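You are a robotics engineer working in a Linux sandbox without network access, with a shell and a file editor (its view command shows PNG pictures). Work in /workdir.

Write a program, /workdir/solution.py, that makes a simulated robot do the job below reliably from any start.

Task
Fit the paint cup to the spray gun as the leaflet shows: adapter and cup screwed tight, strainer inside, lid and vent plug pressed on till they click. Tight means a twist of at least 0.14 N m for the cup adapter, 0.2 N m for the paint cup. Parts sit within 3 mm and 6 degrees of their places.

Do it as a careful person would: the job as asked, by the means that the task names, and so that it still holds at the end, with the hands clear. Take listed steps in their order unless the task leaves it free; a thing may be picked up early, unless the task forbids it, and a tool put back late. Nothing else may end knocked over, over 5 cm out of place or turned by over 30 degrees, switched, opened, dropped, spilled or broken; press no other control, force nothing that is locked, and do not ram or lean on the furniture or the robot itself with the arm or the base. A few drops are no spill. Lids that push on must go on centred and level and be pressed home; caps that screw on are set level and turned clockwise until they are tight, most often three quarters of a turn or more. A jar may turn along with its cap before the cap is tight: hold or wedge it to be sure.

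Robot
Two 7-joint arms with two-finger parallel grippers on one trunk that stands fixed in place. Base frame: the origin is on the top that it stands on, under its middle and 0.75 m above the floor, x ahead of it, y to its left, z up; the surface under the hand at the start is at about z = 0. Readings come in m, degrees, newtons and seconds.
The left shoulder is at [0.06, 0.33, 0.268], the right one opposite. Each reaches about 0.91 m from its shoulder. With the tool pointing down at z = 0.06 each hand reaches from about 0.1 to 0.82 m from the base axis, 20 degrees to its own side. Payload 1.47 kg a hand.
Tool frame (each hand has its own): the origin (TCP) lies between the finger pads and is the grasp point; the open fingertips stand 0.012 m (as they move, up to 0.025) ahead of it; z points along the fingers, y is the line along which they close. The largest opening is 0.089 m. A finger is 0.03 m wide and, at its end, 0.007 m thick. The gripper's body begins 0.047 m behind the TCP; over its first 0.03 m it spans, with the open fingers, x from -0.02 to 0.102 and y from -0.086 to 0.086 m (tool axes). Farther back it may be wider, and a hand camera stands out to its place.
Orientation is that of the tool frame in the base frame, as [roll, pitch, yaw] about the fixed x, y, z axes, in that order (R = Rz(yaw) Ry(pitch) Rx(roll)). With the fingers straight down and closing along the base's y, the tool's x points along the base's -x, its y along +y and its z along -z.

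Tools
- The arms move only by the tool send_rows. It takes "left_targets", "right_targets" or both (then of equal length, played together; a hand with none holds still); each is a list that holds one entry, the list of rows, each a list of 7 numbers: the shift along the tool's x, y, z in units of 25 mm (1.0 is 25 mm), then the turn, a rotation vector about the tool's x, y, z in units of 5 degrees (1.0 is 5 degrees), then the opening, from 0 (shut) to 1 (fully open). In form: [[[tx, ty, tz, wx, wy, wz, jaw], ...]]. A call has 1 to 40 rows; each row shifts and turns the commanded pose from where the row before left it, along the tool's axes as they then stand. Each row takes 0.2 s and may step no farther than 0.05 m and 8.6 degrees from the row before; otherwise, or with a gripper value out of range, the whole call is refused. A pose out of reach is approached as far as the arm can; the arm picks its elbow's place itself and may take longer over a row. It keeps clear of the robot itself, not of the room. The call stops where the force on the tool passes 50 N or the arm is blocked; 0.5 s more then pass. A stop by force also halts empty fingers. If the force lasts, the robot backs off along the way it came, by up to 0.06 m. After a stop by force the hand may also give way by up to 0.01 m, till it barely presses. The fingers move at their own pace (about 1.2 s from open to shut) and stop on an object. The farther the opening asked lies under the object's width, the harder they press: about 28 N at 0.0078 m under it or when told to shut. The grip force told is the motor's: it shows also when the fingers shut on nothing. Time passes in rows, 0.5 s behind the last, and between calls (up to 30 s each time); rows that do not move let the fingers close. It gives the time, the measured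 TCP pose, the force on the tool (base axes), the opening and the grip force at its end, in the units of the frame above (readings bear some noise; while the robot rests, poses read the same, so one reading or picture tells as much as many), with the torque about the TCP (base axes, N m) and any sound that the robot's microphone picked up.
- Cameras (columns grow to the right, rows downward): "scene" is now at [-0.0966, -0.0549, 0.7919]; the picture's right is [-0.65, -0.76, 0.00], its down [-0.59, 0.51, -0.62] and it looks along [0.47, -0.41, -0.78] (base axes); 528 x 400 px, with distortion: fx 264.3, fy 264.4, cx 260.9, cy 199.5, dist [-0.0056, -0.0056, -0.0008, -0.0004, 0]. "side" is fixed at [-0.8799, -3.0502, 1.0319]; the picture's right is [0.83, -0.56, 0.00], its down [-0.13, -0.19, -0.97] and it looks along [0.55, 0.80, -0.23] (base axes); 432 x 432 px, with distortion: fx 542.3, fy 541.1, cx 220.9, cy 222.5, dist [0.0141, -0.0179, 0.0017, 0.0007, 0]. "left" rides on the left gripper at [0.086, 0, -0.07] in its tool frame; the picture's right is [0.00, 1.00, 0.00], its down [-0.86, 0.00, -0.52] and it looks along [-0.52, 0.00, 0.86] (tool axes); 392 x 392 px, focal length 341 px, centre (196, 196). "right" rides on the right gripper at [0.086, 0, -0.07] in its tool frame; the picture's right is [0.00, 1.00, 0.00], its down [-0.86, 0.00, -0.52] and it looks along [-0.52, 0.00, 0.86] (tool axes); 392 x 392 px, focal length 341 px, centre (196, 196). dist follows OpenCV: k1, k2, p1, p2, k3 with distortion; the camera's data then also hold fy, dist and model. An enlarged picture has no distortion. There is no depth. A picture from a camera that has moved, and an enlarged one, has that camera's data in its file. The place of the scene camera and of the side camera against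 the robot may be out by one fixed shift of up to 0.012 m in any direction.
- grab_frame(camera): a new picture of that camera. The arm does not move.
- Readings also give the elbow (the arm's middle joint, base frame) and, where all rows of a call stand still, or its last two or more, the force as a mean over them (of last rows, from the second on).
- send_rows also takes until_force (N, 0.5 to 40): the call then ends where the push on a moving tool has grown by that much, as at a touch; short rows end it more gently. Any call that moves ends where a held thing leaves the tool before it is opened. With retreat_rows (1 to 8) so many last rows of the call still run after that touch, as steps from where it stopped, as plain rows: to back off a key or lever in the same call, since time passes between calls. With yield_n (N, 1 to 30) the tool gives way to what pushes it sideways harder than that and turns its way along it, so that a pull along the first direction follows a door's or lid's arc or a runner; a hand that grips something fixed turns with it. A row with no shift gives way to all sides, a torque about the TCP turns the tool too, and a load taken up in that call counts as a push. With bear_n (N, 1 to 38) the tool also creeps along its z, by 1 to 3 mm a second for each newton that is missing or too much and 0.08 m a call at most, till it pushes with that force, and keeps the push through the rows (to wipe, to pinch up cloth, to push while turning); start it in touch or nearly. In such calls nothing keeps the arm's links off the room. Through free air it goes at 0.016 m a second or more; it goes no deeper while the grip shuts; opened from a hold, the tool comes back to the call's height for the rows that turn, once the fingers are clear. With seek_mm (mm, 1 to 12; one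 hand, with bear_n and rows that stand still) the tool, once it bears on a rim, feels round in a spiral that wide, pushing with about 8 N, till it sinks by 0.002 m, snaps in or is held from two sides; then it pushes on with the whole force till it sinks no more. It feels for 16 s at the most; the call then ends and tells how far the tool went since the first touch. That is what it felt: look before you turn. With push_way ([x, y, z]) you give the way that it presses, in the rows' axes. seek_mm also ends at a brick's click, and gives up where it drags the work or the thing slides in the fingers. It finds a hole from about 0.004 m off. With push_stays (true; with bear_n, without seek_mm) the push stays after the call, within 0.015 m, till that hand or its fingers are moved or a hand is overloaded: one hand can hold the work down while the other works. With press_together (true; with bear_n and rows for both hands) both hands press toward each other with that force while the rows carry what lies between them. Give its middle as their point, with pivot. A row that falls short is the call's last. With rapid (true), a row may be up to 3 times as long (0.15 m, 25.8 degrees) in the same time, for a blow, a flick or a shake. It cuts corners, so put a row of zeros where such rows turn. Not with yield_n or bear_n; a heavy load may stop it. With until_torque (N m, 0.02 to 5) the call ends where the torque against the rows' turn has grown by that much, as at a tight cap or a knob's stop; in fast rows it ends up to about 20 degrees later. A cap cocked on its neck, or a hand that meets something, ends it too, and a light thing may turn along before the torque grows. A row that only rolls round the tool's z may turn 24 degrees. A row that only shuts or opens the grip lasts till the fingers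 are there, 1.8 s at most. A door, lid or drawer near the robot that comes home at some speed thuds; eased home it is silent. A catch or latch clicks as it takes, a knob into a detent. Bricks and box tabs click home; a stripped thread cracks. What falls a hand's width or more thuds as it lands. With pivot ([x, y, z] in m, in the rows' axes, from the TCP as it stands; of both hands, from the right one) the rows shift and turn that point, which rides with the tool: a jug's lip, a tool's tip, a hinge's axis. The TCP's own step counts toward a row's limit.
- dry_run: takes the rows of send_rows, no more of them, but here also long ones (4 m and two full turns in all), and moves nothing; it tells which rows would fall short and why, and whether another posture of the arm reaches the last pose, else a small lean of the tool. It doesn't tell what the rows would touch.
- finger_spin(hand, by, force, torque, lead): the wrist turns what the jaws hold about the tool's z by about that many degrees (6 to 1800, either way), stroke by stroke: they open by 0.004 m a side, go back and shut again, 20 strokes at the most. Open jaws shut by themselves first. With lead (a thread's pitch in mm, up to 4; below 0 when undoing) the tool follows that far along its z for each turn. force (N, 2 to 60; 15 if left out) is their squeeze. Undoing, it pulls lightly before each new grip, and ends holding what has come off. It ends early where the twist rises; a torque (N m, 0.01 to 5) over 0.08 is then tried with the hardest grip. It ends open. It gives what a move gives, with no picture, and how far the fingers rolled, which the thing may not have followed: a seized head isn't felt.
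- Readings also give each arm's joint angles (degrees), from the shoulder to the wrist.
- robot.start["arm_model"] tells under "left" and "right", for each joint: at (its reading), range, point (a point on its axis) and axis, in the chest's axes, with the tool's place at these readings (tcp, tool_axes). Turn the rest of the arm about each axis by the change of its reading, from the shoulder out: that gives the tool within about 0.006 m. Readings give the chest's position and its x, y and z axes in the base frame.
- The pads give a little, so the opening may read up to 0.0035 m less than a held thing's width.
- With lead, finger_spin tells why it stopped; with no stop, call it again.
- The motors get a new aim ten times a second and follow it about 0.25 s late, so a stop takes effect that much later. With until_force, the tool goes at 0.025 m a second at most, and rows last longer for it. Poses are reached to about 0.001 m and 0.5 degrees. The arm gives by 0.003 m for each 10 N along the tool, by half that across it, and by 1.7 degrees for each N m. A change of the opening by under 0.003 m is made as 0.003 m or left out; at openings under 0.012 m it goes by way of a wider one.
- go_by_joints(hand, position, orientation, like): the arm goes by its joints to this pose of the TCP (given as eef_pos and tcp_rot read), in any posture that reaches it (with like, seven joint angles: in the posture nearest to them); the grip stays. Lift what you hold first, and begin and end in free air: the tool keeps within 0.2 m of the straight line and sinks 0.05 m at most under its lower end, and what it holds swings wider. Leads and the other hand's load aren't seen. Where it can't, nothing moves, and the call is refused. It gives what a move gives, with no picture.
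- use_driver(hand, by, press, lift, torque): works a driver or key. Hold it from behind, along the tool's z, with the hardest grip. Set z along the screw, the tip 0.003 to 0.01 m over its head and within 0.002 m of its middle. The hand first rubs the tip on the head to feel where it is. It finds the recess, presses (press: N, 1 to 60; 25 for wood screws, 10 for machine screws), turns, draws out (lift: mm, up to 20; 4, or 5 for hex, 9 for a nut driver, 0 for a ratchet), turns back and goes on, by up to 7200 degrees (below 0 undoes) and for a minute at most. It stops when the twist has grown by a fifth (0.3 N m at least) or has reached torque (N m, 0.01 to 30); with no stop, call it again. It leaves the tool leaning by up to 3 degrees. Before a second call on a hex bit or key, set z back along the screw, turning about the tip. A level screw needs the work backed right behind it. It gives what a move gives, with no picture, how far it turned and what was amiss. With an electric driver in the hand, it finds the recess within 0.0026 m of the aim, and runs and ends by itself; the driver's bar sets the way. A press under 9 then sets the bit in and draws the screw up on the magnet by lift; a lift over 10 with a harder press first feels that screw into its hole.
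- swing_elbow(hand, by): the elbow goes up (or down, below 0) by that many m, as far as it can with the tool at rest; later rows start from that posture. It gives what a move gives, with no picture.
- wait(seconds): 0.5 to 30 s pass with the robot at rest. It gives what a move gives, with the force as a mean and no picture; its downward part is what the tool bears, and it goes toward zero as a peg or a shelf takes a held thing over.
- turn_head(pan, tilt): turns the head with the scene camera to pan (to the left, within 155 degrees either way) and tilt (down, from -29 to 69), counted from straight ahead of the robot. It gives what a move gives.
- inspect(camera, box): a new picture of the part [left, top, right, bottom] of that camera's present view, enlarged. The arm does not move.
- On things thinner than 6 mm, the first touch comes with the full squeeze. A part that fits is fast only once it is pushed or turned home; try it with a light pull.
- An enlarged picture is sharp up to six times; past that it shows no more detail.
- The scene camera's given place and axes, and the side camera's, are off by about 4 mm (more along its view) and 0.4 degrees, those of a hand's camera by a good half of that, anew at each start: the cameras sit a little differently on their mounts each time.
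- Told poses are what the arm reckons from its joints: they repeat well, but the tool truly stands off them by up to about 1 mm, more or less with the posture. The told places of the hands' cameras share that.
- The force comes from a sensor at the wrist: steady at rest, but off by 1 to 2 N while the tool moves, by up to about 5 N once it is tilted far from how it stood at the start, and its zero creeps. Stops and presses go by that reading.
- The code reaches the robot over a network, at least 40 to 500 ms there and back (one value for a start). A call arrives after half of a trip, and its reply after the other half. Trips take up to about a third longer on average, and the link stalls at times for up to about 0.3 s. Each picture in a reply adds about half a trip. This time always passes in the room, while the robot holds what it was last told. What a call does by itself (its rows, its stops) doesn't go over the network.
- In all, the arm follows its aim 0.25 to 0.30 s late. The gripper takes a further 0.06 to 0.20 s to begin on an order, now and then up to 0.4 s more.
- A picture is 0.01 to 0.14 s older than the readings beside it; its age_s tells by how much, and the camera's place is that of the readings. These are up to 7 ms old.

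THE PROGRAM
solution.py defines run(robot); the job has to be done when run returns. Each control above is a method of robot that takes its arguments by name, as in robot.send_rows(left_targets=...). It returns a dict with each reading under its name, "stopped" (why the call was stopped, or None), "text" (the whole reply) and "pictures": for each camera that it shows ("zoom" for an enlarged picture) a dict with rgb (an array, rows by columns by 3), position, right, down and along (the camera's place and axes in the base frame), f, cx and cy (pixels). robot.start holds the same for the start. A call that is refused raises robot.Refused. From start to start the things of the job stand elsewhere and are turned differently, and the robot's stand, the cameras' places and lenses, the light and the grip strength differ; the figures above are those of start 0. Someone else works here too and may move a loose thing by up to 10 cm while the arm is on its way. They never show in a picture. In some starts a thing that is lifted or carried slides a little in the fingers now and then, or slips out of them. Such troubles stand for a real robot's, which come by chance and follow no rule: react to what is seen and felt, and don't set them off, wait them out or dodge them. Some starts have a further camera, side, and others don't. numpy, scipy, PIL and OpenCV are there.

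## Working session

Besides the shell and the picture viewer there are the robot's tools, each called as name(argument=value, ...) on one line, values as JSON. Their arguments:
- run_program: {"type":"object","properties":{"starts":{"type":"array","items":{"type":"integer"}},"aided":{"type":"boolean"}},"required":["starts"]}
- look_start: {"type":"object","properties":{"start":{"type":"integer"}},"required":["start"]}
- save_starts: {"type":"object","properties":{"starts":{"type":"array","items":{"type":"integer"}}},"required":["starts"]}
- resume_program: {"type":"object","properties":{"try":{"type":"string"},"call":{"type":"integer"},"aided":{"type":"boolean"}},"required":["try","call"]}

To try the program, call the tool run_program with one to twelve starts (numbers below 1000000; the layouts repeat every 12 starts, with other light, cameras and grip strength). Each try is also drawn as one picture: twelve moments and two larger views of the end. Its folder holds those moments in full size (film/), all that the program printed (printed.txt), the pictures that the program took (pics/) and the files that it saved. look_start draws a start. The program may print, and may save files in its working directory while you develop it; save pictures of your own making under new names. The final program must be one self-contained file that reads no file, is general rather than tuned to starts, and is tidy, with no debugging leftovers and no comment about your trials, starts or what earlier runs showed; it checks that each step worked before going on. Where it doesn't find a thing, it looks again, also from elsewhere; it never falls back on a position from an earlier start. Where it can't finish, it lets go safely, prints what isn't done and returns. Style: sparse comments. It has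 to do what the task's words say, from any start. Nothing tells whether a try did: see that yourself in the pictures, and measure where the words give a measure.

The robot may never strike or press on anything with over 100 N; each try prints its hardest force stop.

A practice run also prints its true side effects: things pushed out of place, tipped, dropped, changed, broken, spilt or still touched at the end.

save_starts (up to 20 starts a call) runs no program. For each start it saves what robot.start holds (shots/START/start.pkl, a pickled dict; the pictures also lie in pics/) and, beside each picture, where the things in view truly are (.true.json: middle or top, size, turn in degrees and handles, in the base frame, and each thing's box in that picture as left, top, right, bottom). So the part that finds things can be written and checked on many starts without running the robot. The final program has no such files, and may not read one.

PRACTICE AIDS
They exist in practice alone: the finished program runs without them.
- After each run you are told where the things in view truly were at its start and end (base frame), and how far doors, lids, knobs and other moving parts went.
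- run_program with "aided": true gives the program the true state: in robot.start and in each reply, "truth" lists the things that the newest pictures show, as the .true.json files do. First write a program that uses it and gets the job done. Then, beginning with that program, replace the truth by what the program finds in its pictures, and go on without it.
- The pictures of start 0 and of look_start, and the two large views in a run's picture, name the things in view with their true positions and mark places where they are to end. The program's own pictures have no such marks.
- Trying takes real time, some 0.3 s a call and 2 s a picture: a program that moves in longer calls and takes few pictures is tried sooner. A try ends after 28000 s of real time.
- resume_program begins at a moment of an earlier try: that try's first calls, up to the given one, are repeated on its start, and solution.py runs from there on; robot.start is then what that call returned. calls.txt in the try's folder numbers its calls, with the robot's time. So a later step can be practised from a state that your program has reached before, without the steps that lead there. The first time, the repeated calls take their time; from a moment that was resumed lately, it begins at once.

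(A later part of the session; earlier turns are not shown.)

```bash
cd /workdir && cat src/f_plan.py src/g_find.py
```

```text
# ---------------------------------------------------------------- planning

Visit = collections.namedtuple("Visit", "cost arm T way length q")
Grasp = collections.namedtuple("Grasp", "cost lean hold gape pick goals")
RANDOM = np.random.default_rng(1)


def hand_room(blocks, poses, balls):
    return room(blocks, apply_all(poses, balls[0]), balls[1])


def tightness(gap):
    return np.where(gap > 0.3 * MM, 1.2 * (1 - ramp(gap, 0, 3 * MM)) ** 2 + 0.3 * (1 - ramp(gap, 0, 0.012)), np.inf)


def postures(arm, poses, blocks, balls, tries, with_hand=False, origin=None):
    """Free postures that reach any of the tool poses, the best first: costs, postures and which pose."""
    origin = arm.q if origin is None else origin
    chain, which = arm.chain, np.tile(np.arange(len(poses)), tries)
    seeds = RANDOM.uniform([-2.6, -1.2, -2, 0.5, -2, -0.5, -3], [2.6, 1.2, 2, 3, 2, 2.5, 3], (len(which), 7))
    near = max(len(poses), len(which) // 5)
    seeds[:near] = origin + RANDOM.normal(0, 0.2, (near, 7))
    q, reached = chain.solve(seeds, poses[which], 30)
    q, which = q[reached], which[reached]
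    if not len(q):
        return np.zeros(0), q, which
    slack = np.minimum(q - chain.limits[:, 0], chain.limits[:, 1] - q)
    gap, agility = chain.gap(q, blocks, balls, with_hand), chain.agility(q)
    cost = ((0.25 if origin is arm.q and not arm.part else 0.7) * np.linalg.norm((q - origin) * chain.LEVERS, axis=1)
            + ((1 - ramp(slack, 0, 0.45)) ** 2).sum(1) + 0.4 * (q[:, 5] < 0)
            + 0.8 * (1 - ramp(gap, 0, 0.04)) + 1 - ramp(agility, 0.02, 0.09)
            + 0.6 * (1 - ramp(chain.forward(q)[1][:, 3, 2], 0.25, 0.5)))
    order = np.argsort(cost)
    order = order[((gap > 2 * MM) & (agility > Chain.STIFF))[order]]
    return cost[order], q[order], which[order]


def backed(T, way, length):
    """A tool pose drawn back along a way; at first the pads keep to their planes, to clear what is between them."""
    return shifted(T, way * length - T[:3, 1] * (T[:3, 1] @ way) * min(length, 0.015))


def ways_out(T):
    ways = [unit(Z - T[:3, 2]), Z] + [T[:3, :3] @ turn(Y, a) @ -Z for a in (0, -25, 25, -50, 50)]
    return [way for way in ways if way[2] > 0.3]


def plan_visit(arm, T, ways, blocks, gape, load, least=0.06, origin=None):
    """How to come to a tool pose from free space along one of the ways, or None."""
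    near, lengths = blocks + arm.chain.berth, np.arange(0, 0.25, 0.01)
    bare, laden, coarse = hand_balls(gape, True), hand_balls(gape, True, load), hand_balls(gape, False, load)
    if hand_room(near, T, bare) < 0.3 * MM:
        return None
    options = list(zip(*postures(arm, T[None], blocks, coarse, 40, origin=origin)))[:4]
    for way in ways if options else []:
        path = np.array([backed(T, way, length) for length in lengths])
        roomy = np.flatnonzero((hand_room(near, path, coarse) > 0.012) & (lengths > least - MM))
        if not len(roomy):
            continue
        path = path[:roomy[0] + 1]
        gap = min(hand_room(near, path[2], bare), hand_room(near, path[3:], laden).min())
        if gap < MM or hand_room(near, path[1], bare) < 0.3 * MM:
            continue
        for cost, q, _ in options:
            along, reached = arm.chain.solve([q] * len(path), path, 14)
            own = arm.chain.gap(along, blocks, coarse, with_hand=False).min()
            if reached.all() and own > 0 and arm.chain.agility(along).min() > 0.8 * Chain.STIFF:
                cost += 0.5 * float(tightness(gap)) + 0.8 * (1 - ramp(own, 0, 0.03)) + lengths[roomy[0]]
                return Visit(cost, arm, T, way, lengths[roomy[0]], along[-1])
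    return None


def holds(part, lean):
    """Costs and poses, in tool axes, of a part between the pads with its top leaning towards the camera."""
    tip, axes, length = tip_of(part.width), turn(Y, 180 - lean), np.ptp(part.grip)
    pitch, heights = max(2 * MM, length / 9), np.linspace(*part.grip, 13)
    across, deep = np.arange(0, 0.016 + length / 2, 1.4 * pitch), np.arange(0, 0.022 + length / 2, pitch)
    places = np.array([(x, 0, tip - depth) for x in np.union1d(across, -across)
                       for depth in np.union1d(deep, -deep) + 0.5 * MM])
    places -= axes[:, 2] * part.grip.mean()
    if lean == 0:
        places = places[np.abs(places[:, 0]) < 0.1 * MM]
    line = places[:, None] + heights[:, None] * axes[:, 2]
    inside = np.minimum(0.016 - np.abs(line[..., 0]), np.minimum(tip - line[..., 2], line[..., 2] - tip + 0.039))
    firm = ramp(inside, 0, 4 * MM + part.width / 12).mean(1) * length / min(length, 0.025)
    cost = 2.5 * (1 - ramp(firm, 0, 0.85)) ** 2 + 0.1 * (1 - ramp(inside.max(1), 0, 0.012))
    cost += 3 * np.linalg.norm(places + axes[:, 2] * part.shape.middle[2] - (tip - 0.012) * Z, axis=1)
    poses = np.array([pose(place, axes) for place in places])
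    usable = (firm > 0.28) & (room(hand_blocks(part.width)[1], apply_all(poses, part.skin)) > 5 * MM)
    return cost[usable], poses[usable]


def spun(P, spins=range(0, 360, 15)):
    """A part's pose turned about its own axis, counted from where its y is level."""
    axis = P[:3, 2]
    y = unit(np.cross(Z, axis)) if abs(axis[2]) < 0.9999 else Y - axis * axis[1]
    return np.array([pose(P[:3, 3], np.array([np.cross(y, axis), y, axis]).T @ turn(Z, spin)) for spin in spins])


@functools.lru_cache(maxsize=None)
def stroke_balls(shut, gape):
    """The wrist and the hand, finely, both shut on a part and open round it."""
    wrist = np.outer(Chain.BEHIND, -Z), Chain.RADII[-2:] + 5 * MM
    return [np.concatenate(rows) for rows in zip(hand_balls(shut, True), hand_balls(gape, True), wrist)]


class Clearance:
    """What tightness costs at many tool poses, at the least: the points nearest at one pose are tried at all."""

    def __init__(self, blocks, poses, balls):
        self.blocks, self.poses, (self.points, self.radii) = blocks, poses, balls
        self.gaps = np.where(poses[..., 2, 2] < 0.3, 0.012, -1.0)
        self.cost, self.exact = tightness(self.gaps), set()

    def sharpen(self, index):
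        """Makes the cost at one pose exact, and tells whether that was still to do."""
        if index in self.exact:
            return False
        self.exact.add(index)
        points, left = apply(self.poses[index], self.points), self.gaps > 0
        for block in self.blocks:
            gaps = block.distance(points) - self.radii
            k = gaps.argmin()
            if gaps[k] < self.gaps[index] - 1e-6:
                nearest = self.poses[left, :3] @ np.append(self.points[k], 1)
                self.gaps[left] = np.minimum(self.gaps[left], block.distance(nearest) - self.radii[k])
        self.cost[left] = tightness(self.gaps[left])
        return True


def plan_put(arm, part, hold, goals, blocks, gape, least=0.06, origin=None):
    """The best visit that brings a held part to one of the goals, or None."""
    poses = goals @ inverse(hold)
    cost = tightness(hand_room(blocks + arm.chain.berth, poses, stroke_balls(part.width, gape)))
    cost += 0.5 * (1 - ramp(hand_room(blocks, poses, hand_balls(gape, False)), -0.01, 0.03))
    cost[poses[:, 2, 2] > 0.3] = np.inf
    best = None
    for k in np.argsort(cost + RANDOM.uniform(0, 0.05, len(cost))):
        if cost[k] + 0.6 >= (best.cost if best else np.inf):
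            break
        visit = plan_visit(arm, poses[k], [Z], blocks, gape, apply(hold, part.skin), least, origin)
        if visit and (not best or visit.cost + cost[k] < best.cost):
            best = visit._replace(cost=visit.cost + cost[k])
    return best


def plan_vantage(arm, T, q, ring, blocks):
    """A posture near the tool pose T, turned alike, whose camera sees the ring past the hand's load; or None."""
    side, eye = T[:3, 1], CAMERA[:3, 3]
    shifts = np.array([up * Z + ahead * np.cross(side, Z) + aside * side for up in (0, 0.015, 0.035, 0.06)
                       for ahead in np.linspace(-0.14, 0.14, 15) for aside in (0, -0.04, 0.04)])
    rays = unit(apply(inverse(T), ring - shifts[:, None]) - eye)
    screens = hand_blocks(arm.opening)[0] + placed(arm.part.blocks, arm.hold)
    seen = rays @ CAMERA[:3, :3]
    shown = ((np.min([block.entry(eye, rays, 2 * MM) for block in screens], 0) > 1)
             & (np.abs(seen[..., :2]).max(-1) < 0.5 * seen[..., 2]) & (rays @ T[2, :3] < -0.42)).mean(1)
    order = np.argsort(np.linalg.norm(shifts, axis=1) - 0.1 * shown)
    for shift in shifts[order[shown[order] > 0.45][:10]]:
        path = np.array([shifted(T, shift * share) for share in np.linspace(0, 1, 8)])
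        along, reached = arm.chain.solve([q] * len(path), path, 16)
        if (reached.all() and arm.chain.agility(along).min() > Chain.STIFF
                and (arm.chain.gap(along, blocks, arm.balls()) > np.linspace(-0.006, 0.008, 8)).all()):
            return along[-1]
    return None


def grips(part, P, goals, blocks, leans):
    """Yields (cost, lean, spin, hold, tool pose) for a part at P, the cheapest first, one for each lean and spin."""
    spins = np.arange(0, 360, 10)
    table = [(cost + leans[lean], lean, hold) for lean in leans for cost, hold in zip(*holds(part, lean))]
    cost, lean, hold = (np.array(column) for column in zip(*table))
    tools = np.linalg.inv(hold)
    pick = Clearance(blocks, spun(P, spins)[:, None] @ tools, stroke_balls(part.width, part.width + 0.007))
    put = Clearance(blocks, goals[:, None] @ tools, stroke_balls(part.width, part.width + 0.01))
    cost = cost + 0.5 * np.arccos(np.clip(-pick.poses[..., 2, 2], -1, 1)) ** 2
    while True:
        total = cost + pick.cost + put.cost.min(0)
        s, h = np.unravel_index(total.argmin(), total.shape)
        if np.isinf(total[s, h]):
            return
        if not (pick.sharpen((s, h)) or put.sharpen((put.cost[:, h].argmin(), h))):
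            yield total[s, h] - put.cost[:, h].min(), lean[h], spins[s], hold[h], pick.poses[s, h]
            cost[s, lean == lean[h]] = np.inf


def plan_grasp(part, P, goals, blocks, obstacles, leans, is_seated, penalty):
    """The cheapest way to take a part at P to one of the goals, or None. Obstacles are given for each arm."""
    best, puts = None, collections.defaultdict(lambda: 0.7)
    for count, (floor, lean, spin, hold, T) in enumerate(grips(part, P, goals, blocks, leans)):
        if count > 250 or best and (floor + 1.7 > best.cost or count > 60):
            break
        wide = min(part.width + 0.014, WIDEST)
        gape = wide if hand_room(blocks, T, hand_balls(wide, True)) > 2 * MM else part.width + 0.007
        ways = [Z] if is_seated else ways_out(T)
        for arm, near in obstacles.items():
            cost = floor + penalty(arm, lean, spin) + 0.2 * (gape < wide)
            limit = best.cost if best else np.inf
            if cost + 0.7 + puts[arm, lean] >= limit:
                continue
            pick = plan_visit(arm, T, ways, near, gape, apply(hold, part.skin))
            if pick and cost + pick.cost + puts[arm, lean] < limit:
                put = plan_put(arm, part, hold, goals, near, part.width + 0.01, origin=pick.q)
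                puts[arm, lean] = put.cost - 0.3 if put else np.inf
                if put and cost + pick.cost + put.cost < limit:
                    best = Grasp(cost + pick.cost + put.cost, (lean, spin), hold, gape, pick, goals)
    return best


def any_grip(part, P, blocks, choice):
    """The cost, tool pose, way out and gape of a grip from any side.

    The choice is three angles of the tool, two shifts of the pads in mm, and two angles of the way.
    """
    axes = Rotation.from_euler("ZXY", choice[:3], degrees=True).as_matrix() @ DOWN
    centre = apply(P, part.grip.mean() * Z)
    points = (apply(P, part.shape.rings[:, :3]) - centre) @ axes
    low, high = points[:, 1].min(), points[:, 1].max()
    gape, tip = np.ceil((high - low) / MM + 5) * MM, tip_of(high - low)
    origin = np.array([choice[3] * MM, (low + high) / 2, choice[4] * MM - tip])
    touches = np.array([points[np.abs(points[:, 1] - end) < 0.7 * MM].mean(0) for end in (low, high)]) - origin
    T, way = pose(centre + axes @ origin, axes), axes @ turn(X, choice[5]) @ turn(Y, choice[6]) @ -Z
    balls, radii = stroke_balls(part.width, min(gape, WIDEST))
    path = np.array([backed(T, way, length) for length in (0.015, 0.04, 0.07, 0.11, 0.16)])
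    behind = radii > MM
    gaps = [0.015 - np.abs(touches[:, 0]).max(), tip - 0.5 * MM - touches[:, 2].max(), WIDEST + MM - gape,
            2 * hand_room(blocks, T, (balls[~behind], radii[~behind])) - MM, 0.05 * (way[2] - 0.3),
            hand_room(blocks, T, (balls[behind], radii[behind])) / 2,
            *(hand_room(blocks, path, (balls[::-5], radii[::-5])) - [2 * MM, 3 * MM, 4 * MM, 6 * MM, 0.012]) / 2]
    return np.exp(-np.array(gaps) / (1.5 * MM)).sum(), T, way, gape


def plan_rescue(part, P, goals, blocks, obstacles, penalty):
    """A way to get a part out of a tight place with any grip at all, or None."""
    def slimmed(some):
        return [block.grown(-1.5 * MM) if block.T[2, 3] > 0.04 else block for block in some]

    blocks, P, grasps = slimmed(blocks), spun(P, [0])[0], []
    limit = np.array([360, 20, 65, 14, 12, 30, 60])
    choices = sorted(RANDOM.uniform(-1, 1, (300, 7)) * [180, 5, 60, 10, 1, 5, 20] + [0, 0, 0, 0, 4, 0, 0],
                     key=lambda choice: any_grip(part, P, blocks, choice)[0])
    for choice in choices[:20]:
        best = any_grip(part, P, blocks, choice)
        for size in np.geomspace(1.5, 0.25, 250):
            change = size * RANDOM.normal(0, [8, 4, 8, 4, 1.5, 6, 12]) * (RANDOM.random(7) < 0.5)
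            other = np.clip(choice + change, -limit, limit)
            found = any_grip(part, P, blocks, other)
            if found[0] < best[0]:
                choice, best = other, found
        cost, T, way, gape = best
        hold, lean = inverse(T) @ P, (choice[2], choice[0])
        for arm, near in obstacles.items() if cost < 4 else ():
            pick = plan_visit(arm, T, [way] + ways_out(T), slimmed(near), gape, apply(hold, part.skin))
            if pick and plan_put(arm, part, hold, goals, near, gape):
                grasps.append(Grasp(2 * cost + pick.cost + penalty(arm, *lean), lean, hold, gape, pick, goals))
        if len(grasps) > 3:
            break
    return min(grasps, key=lambda grasp: grasp.cost, default=None)


# ---------------------------------------------------------------- finding things in pictures

TABLE_TINT, BOARD_TINT = np.array([0.27, 0.25]), np.array([0.16, 0.28])
PITCH = 2.5 * MM


def grid(middle, half):
    steps = np.arange(-round(half / PITCH), round(half / PITCH) + 1) * PITCH
    return np.dstack(np.meshgrid(middle[0] + steps, middle[1] + steps, middle[2:], indexing="ij"))


def tint(views, points):
    """The median colour that the views show at these points."""
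    colours = np.vstack([view.sample(view.maps[ANY], view.project(points)[0])[view.shows(points)] for view in views])
    return np.median(colours[:, 1:], 0) / 1.3 if len(colours) > 50 else None


def mosaic(views, key, points):
    """How much of a colour the views show, on average, at each point of a level grid."""
    shown = np.array([view.shows(points) for view in views])
    values = np.array([view.sample(view.maps[key], view.project(points)[0]) for view in views])
    return np.float32((shown * values).sum(0) / np.maximum(shown.sum(0), 1))


def matches(views, middle, half, layers, yaws=(0,), count=1):
    """The best (score, pose) for a pattern of layers (colour, block, rim), each at its block's height."""
    points, scores = grid(middle, half), 0
    for key, block, rim in layers:
        image = mosaic(views, key, points + block.T[2, 3] * Z)
        patch = grid(block.T[2, 3] * Z, np.linalg.norm(np.abs(block.T[:2, 3]) + block.half[:2]) + rim)
        stencils = [(far < 0, (far > 3 * MM) & (far < rim)) for far in (block.distance(patch @ turn(Z, yaw))
                                                                        for yaw in yaws)]
        scores += np.array([cv2.filter2D(image, -1, np.float32(a / a.sum() - b / b.sum()),
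                                         borderType=cv2.BORDER_CONSTANT) for a, b in stencils]) / len(layers)
    best, which, found = scores.max(0), scores.argmax(0), []
    for _ in range(count):
        peak = np.unravel_index(best.argmax(), best.shape)
        found.append((best[peak], pose(points[peak], turn(Z, yaws[which[peak]]))))
        best[np.linalg.norm(points - points[peak], axis=2) < 0.03 + layers[0][1].half[0]] = -1
    return found


def find_board(views, middle):
    """The board's pose, or None."""
    score, T = matches(views, middle, 0.45, [(BOARD, box((-155, 155), (-90, 90), (-1, 1)), 0.03)], range(0, 180, 4))[0]
    fits = [Fit(BOARD_LINES, views, T @ pose(axes=turn(Z, yaw)), [0.01, 0.01, 1e-4, 0.01, 0.01, 3], slack=MM)
            .refine(5 * MM, MM).judge(MM) for yaw in (0, 180)]
    best = max(fits, key=lambda fit: fit.score)
    return best.T if score > 0.3 and best.share > 0.35 else None


def find_gun(views, middle):
    """The pose of the gun's inlet, or None."""
    layers = [(SLATE, box((-47, 87), (-50, 50), (-157, -155)), 0.02), (BLUE, box((-45, -28), (-16, 16), (-20, -18)), 0.012),
              (BLUE, box((75, 87), (-6, 6), (-11, -9)), 0.012)]
    score, T = matches(views, middle * [1, 1, 0] + (BOARD_TOP + INLET_HEIGHT) * Z, 0.35, layers, range(0, 360, 4))[0]
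    fit = Fit(GUN_LINES, views, T, [0.01, 0.01, 1e-4, 0.01, 0.01, 3], slack=MM).refine(4 * MM, MM).judge(MM)
    return fit.T if score > 0.3 and fit.share > 0.3 else None


def spots(views, part, middle, half):
    """Places, the likeliest first, where the part's colour shows in about its size."""
    radius = part.width / 2 / MM
    height = 14 if part is LID else radius + 6
    found = matches(views, middle + height * MM * Z, half,
                    [(part.colour, post(radius, (-1, 1)), (radius / 2 + 12) * MM)], count=5)
    return [(score, T[:3, 3]) for score, T in found if score > 0.12]


def lowered(part, P, supports):
    """The pose at which the part rests on the supports."""
    for _ in range(3):
        P = shifted(P, -Z * room(supports, apply(P, part.shape.rings[::3, :3])))
    return P


def colouring(part, P, views):
    """How well the part's colour shows where it should."""
    ring = [0.4 * part.width * heading(a) + z * Z for a in range(0, 360, 45)
            for z in part.grip.mean() + np.ptp(part.grip) * np.array([-0.35, 0, 0.35])]
    return np.mean([view.sample(view.maps[part.paint], view.project(apply(P, ring))[0]) for view in views])


def filling(part, P, view, offsets):
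    """How well the part's colour fills its outline, for each shift of its pose."""
    steps = np.linspace(-0.6, 0.6, 25) * np.hypot(part.shape.height, part.width)
    points = apply(P, part.grip.mean() * Z) + np.array(list(itertools.product(steps, steps))) @ view.T[:3, :2].T
    colours = part.shape.cast(apply(inverse(P), view.eye), unit(points - view.eye) @ P[:3, :3])[1]
    inside = colours >= 0 if part.paint == GREY else colours == part.paint
    points = points + offsets[:, None]
    values = (view.sample(view.maps[part.paint], view.project(points)[0]) - 0.5) * view.shows(points)
    return values @ inside / (inside.sum() + 1)


def identify(part, views, spot, supports):
    """The best fit of the part near a spot, however it lies."""
    fits, offsets = [], grid(np.zeros(3), 0.015 + part.width / 6).reshape(-1, 3)
    for tilt, yaw in [(0, 0), (180, 0)] + list(itertools.product((60, 90), range(0, 360, 30))):
        axes = turn(Z, yaw) @ turn(Y, tilt)
        P = lowered(part, pose(spot + 0.05 * Z - axes[:, 2] * part.grip.mean(), axes), supports)
        liking = sum(filling(part, P, view, offsets) for view in views) - 2 * np.linalg.norm(offsets, axis=1)
        fit = Fit(part.shape, views, shifted(P, offsets[liking.argmax()]), [4 * MM] * 2 + [2 * MM] + [10] * 3)
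        fits.append(fit.refine(MM + part.width / 12, 0.6 * MM, 5).judge(0.5 * MM))
    fits.sort(key=lambda fit: -fit.score)
    return max((fit.refine(MM).judge() for fit in fits[:4]), key=lambda fit: fit.score)
```

```bash
cd /workdir && cat src/h_cell.py
```

```text
# ---------------------------------------------------------------- the work place

SLANTS = [Z] + [turn(heading(a), 28) @ Z for a in range(0, 360, 45)]


class Cell:
    """What is known about the work place, and how the arms get about and look round in it."""

    def __init__(self, robot):
        self.robot, self.arms = robot, [Arm(robot, side) for side in ("right", "left")]
        self.middle = self.board = self.gun = None
        self.places, self.heights, self.fitted = {}, {}, []

    def other(self, arm):
        return self.arms[arm is self.arms[0]]

    def on_gun(self, height):
        return self.gun @ pose(height * Z)

    def set_gun(self, gun):
        """Notes where the gun stands, with what is on it."""
        self.gun = pose([*gun[:2, 3], BOARD_TOP + INLET_HEIGHT], swing(gun[:3, 2], Z) @ gun[:3, :3])
        self.places.update({part: self.on_gun(height) for part, height in self.heights.items()})

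    def set_on_gun(self, part, height):
        self.heights[part], self.places[part] = height, self.on_gun(height)

    def park(self, arm):
        """An upright posture with the shoulder's bulge turned away from the work."""
        toward = self.middle - arm.chain.shoulder
        bearing = np.degrees(np.arctan2(toward[1], toward[0])) * arm.chain.axes[0, 2]
        return np.radians([min(bearing + 90, 150), -35, 0, 65, 0, 55, np.clip(np.degrees(arm.q[6]), -120, 120)])

    def is_parked(self, arm):
        return np.abs(arm.q - self.park(arm)) @ Chain.LEVERS < 0.3

    def supports(self):
        lid = LID.blocks[:1] if LID in self.fitted else []
        return [TABLE, BOARD_BLOCKS[0].moved(self.board), GUN_BLOCKS[0].moved(self.gun)] + placed(lid, self.on_gun(LID.seat))

    def things(self, without=None):
        blocks = [TABLE] + MAST
        if self.gun is not None:
            blocks += placed(BOARD_BLOCKS, self.board) + placed(GUN_BLOCKS, self.gun)
        for part, P in self.places.items():
            blocks += placed(part.blocks, P) if part is not without else []
        return blocks

    def stands(self):
        return [block for arm in self.arms for block in arm.chain.berth]

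    @staticmethod
    def bodies(*arms):
        return [block for arm in arms for block in arm.blocks() + arm.chain.stand]

    def beyond(self):
        """The room round the work area that has not been looked at, where the arms stay high."""
        blocks = [box((255, 900), (-900, 900), (0, 140)), box((300, 900), (-900, 900), (0, 290)),
                  box((-30, 900), (320, 1500), (0, 100)), box((120, 900), (540, 1500), (0, 440)),
                  box((290, 900), (480, 1500), (0, 1200))]
        if self.gun is None:
            blocks.append(box((-900, 900), (-900, 900), (0, 190)))
        return placed(blocks, pose(self.middle * [1, 1, 0]))

    def obstacles(self, arm, without=None):
        other = self.other(arm)
        return self.things(without) + self.beyond() + other.berth(None if self.is_parked(other) else self.park(other))

    def travel(self, arm, q=None):
        """Takes an arm to a posture once the other is parked, or parks it."""
        other = self.other(arm)
        if q is None:
            q = self.park(arm)
        elif not self.is_parked(other):
            self.travel(other)
        for attempt in range(3):
            blocks = self.obstacles(arm)
            try:
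                return arm.follow(arm.chain.route(arm.q, q, blocks, arm.balls(), RANDOM))
            except Trouble as trouble:
                if attempt == 2 or isinstance(trouble, Slip):
                    raise

    def face(self, arm, points, distance, directions, without=None):
        """Brings the hand's camera to where it best sees the points, and tells from which direction."""
        cameras = np.array([pose(points.mean(0) + distance * d, swing(Z, -d) @ turn(Z, roll))
                            for d in directions for roll in range(0, 360, 45)])
        past_load = pose(axes=turn(X, -17 if arm.part else 0))
        cost, q, which = postures(arm, cameras @ past_load @ inverse(CAMERA), self.obstacles(arm), arm.balls(),
                                  3 + 24 // len(directions), with_hand=True)
        if not len(q):
            raise Trouble("no place to look from")
        cost, q, which = cost[:80], q[:80], which[:80]
        eyes = cameras[which, None, None, :3, 3]
        sight = points[:, None] + np.linspace(0.1, 0.9, 18)[:, None] * (eyes - points[:, None])
        hidden = room(self.things(without) + arm.chain.stand, sight) < 5 * MM
        hidden |= (mutual(sight, arm.chain.links(q)[1][:, None, :13]) < Chain.RADII[:13]).any((2, 3))
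        best = np.argmin(cost + 4 * hidden.mean(1))
        self.travel(arm, q[best])
        return directions[which[best] // 8]

    def nearest(self, point):
        """The arm to look with: the one near the point, unless the other would have to be parked with a load."""
        return min(self.arms, key=lambda arm: np.linalg.norm(arm.chain.shoulder - point) + (arm.part is None)
                   + 0.2 * self.is_parked(arm))

    def ready(self, arm):
        """Gets a camera ready for use, over the work area."""
        if not arm.calibrated:
            self.face(arm, self.middle[None], 0.45, SLANTS)
            arm.calibrate()
            view = arm.look()
            if self.board is None:
                colour, wanted = tint([view], grid(self.middle, 0.25)), TABLE_TINT
            else:
                colour, wanted = self.board_tint([view.hide(self.things(), 3 * MM)]), BOARD_TINT
            arm.white = arm.white + (0 if colour is None else colour - wanted)

    def board_tint(self, views):
        return tint(views, apply(self.board, grid(5 * MM * Z, 0.08) * [1.8, 1, 1]))

    def find_work_area(self):
        """Finds roughly where the board lies, with the head's camera."""
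        picture = self.robot.start["pictures"]["scene"]
        for pan in (0, -45, 45, -80, 80, None):
            view = View(picture, camera_of(picture)).hide(MAST[:3] + self.bodies(*self.arms))
            colour = tint([view], grid(0.3 * X, 0.35))
            view.balance(np.zeros(2) if colour is None else colour - TABLE_TINT)
            score, T = matches([view], 0.3 * X + BOARD_TOP * Z, 0.7, [(BOARD, post(90, (-1, 1)), 0.2)])[0]
            if score > 0.2:
                self.middle = T[:3, 3]
                return
            if pan is not None:
                self.robot.turn_head(pan=pan, tilt=60)
                picture = self.robot.grab_frame(camera="scene")["pictures"]["scene"]
        raise Trouble("the board is not to be seen")

    def overview(self, arm, offsets):
        """Views from high over the work area, as far as the arm can take them."""
        views = []
        for offset in offsets:
            points = grid(self.middle + offset + 0.02 * Z, 0.12)[::24, ::24].reshape(-1, 3)
            for directions in ([Z], SLANTS):
                with contextlib.suppress(Trouble):
                    self.face(arm, points, 0.5, directions)
                    views.append(arm.look().hide(MAST + self.bodies(self.other(arm)) + arm.load(), 5 * MM))
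                    break
        return views

    def survey(self):
        """Looks over the work area, finds the board and the gun, and returns the views."""
        arm = self.nearest(self.middle)
        self.ready(arm)
        views = self.overview(arm, [0 * X]) or self.overview(arm, [0.1 * X, 0.1 * Y, -0.1 * Y])
        if not views:
            raise Trouble("there is no place to look from")
        for offsets in ([0.19 * Y, -0.19 * Y], [0.1 * X, 0.1 * Y - 0.05 * X, -0.1 * Y - 0.05 * X]):
            board = find_board(views, self.middle)
            self.middle = self.middle if board is None else board[:3, 3]
            views += self.overview(arm, offsets)
            board = find_board(views, self.middle)
            gun = None if board is None else find_gun(views, board[:3, 3])
            if gun is not None:
                self.middle, self.board = board[:3, 3], board
                self.set_gun(gun)
                mounted = [block for part in self.heights for block in placed(part.blocks, self.places[part])]
                return [view.hide(placed(GUN_BLOCKS, gun) + mounted, 3 * MM) for view in views]
        raise Trouble("the gun is not to be seen")

    def close_views(self, part, spot):
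        arm, views, directions = self.nearest(spot), [], SLANTS
        self.ready(arm)
        for _ in range(2):
            seen_from = self.face(arm, spot + part.width / 2 * np.array([X, Y, -X, -Y]), 0.27, directions, part)
            directions = [d for d in directions if angle(d, seen_from) > 25]
            views.append(arm.look(spot, 1.25 * max(part.shape.height, part.width) + 0.035).hide(self.things(part)))
        return views

    def examine(self, part, spot):
        """The part's pose if it lies at the spot, from two close looks; or None."""
        views = self.close_views(part, spot)
        fit = identify(part, views, spot, self.supports())
        if fit.share > 0.42 and colouring(part, fit.T, views) > 0.5:
            return self.rested(part, fit.T)
        return None

    def find_on_gun(self, part):
        """Looks whether the part is on the gun, upright or not, and notes how."""
        guesses = [self.on_gun(height) for height in (part.seat, part.rest, part.entry)]
        guesses += [self.on_gun(LID.entry + LID.grip[1]) @ pose(axes=DOWN)] if part is LID else []
        views = self.close_views(part, apply(guesses[1], part.grip.mean() * Z))
        fit = max((best_fit(part.shape, views, P, [4, 4, 4, 8, 8, 0.01]) for P in guesses), key=lambda f: f.score)
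        if fit.share < 0.5 or colouring(part, fit.T, views) < 0.5:
            return False
        foot = apply(inverse(self.gun), fit.T[:3, 3])
        if angle(fit.T[:3, 2], Z) < 4.5 and foot[2] < part.inside and np.hypot(*foot[:2]) < 5 * MM:
            self.set_gun(shifted(self.gun, (fit.T[:3, 3] - self.gun[:3, 3])))
            self.set_on_gun(part, np.clip(foot[2], part.seat, part.rest))
        else:
            self.places[part] = fit.T
        return True

    def is_seated(self, P):
        holders = apply(self.board, [(x * MM, y * MM, 0) for x, y, *_ in HOLDERS])
        near = np.linalg.norm((holders - P[:3, 3])[:, :2], axis=1).min() < 6 * MM
        return abs(P[2, 2]) > 0.96 and (near or P[2, 3] > 0.1)

    def rested(self, part, P):
        """The seen pose, put right by the knowledge that the part rests on something."""
        if self.is_seated(P):
            return P
        axis, centre = P[:3, 2], pose(apply(P, part.shape.middle))
        for level in (np.sign(axis[2]) * Z, axis * [1, 1, 0]):
            if angle(axis, level) < 3:
                P = centre @ pose(axes=swing(axis, level)) @ inverse(centre) @ P
        low = lowered(part, P, self.supports())
        return low if apart(low, P)[0] < 4.5 * MM else P

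    def locate(self, part, views):
        """Finds a loose part in the views, or in further ones."""
        self.places.pop(part, None)
        tried = []
        for offsets in ([], [0.33 * Y, -0.33 * Y, 0.16 * X], [0.2 * Y - 0.15 * X, -0.2 * Y - 0.15 * X]):
            for offset in offsets:
                arm = self.nearest(self.middle + offset)
                self.ready(arm)
                views = views + self.overview(arm, [offset])
            found = spots(views, part, self.middle * [1, 1, 0], 0.6)
            if LID in self.fitted:
                found += spots(views, part, apply(self.places[LID], LID.grip[1] * Z), 0.03)[:1]
            if part is CUP:
                holder = apply(self.board, np.array([*HOLDERS[3][:2], 50]) * MM)
                found.append((mosaic(views, GREY, grid(holder, 0.015)).mean() - 0.15, holder))
            found.sort(key=lambda f: 1.5 * np.linalg.norm(f[1] - self.middle) - f[0])
            for _, spot in [f for f in found if all(np.linalg.norm(f[1] - old) > 0.02 for old in tried)][:3]:
                tried.append(spot)
                try:
                    P = self.examine(part, spot)
                except Trouble:
                    continue
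                if P is not None:
                    self.places[part] = P
                    return
        raise Trouble(f"the {part.name} is not to be found")
```

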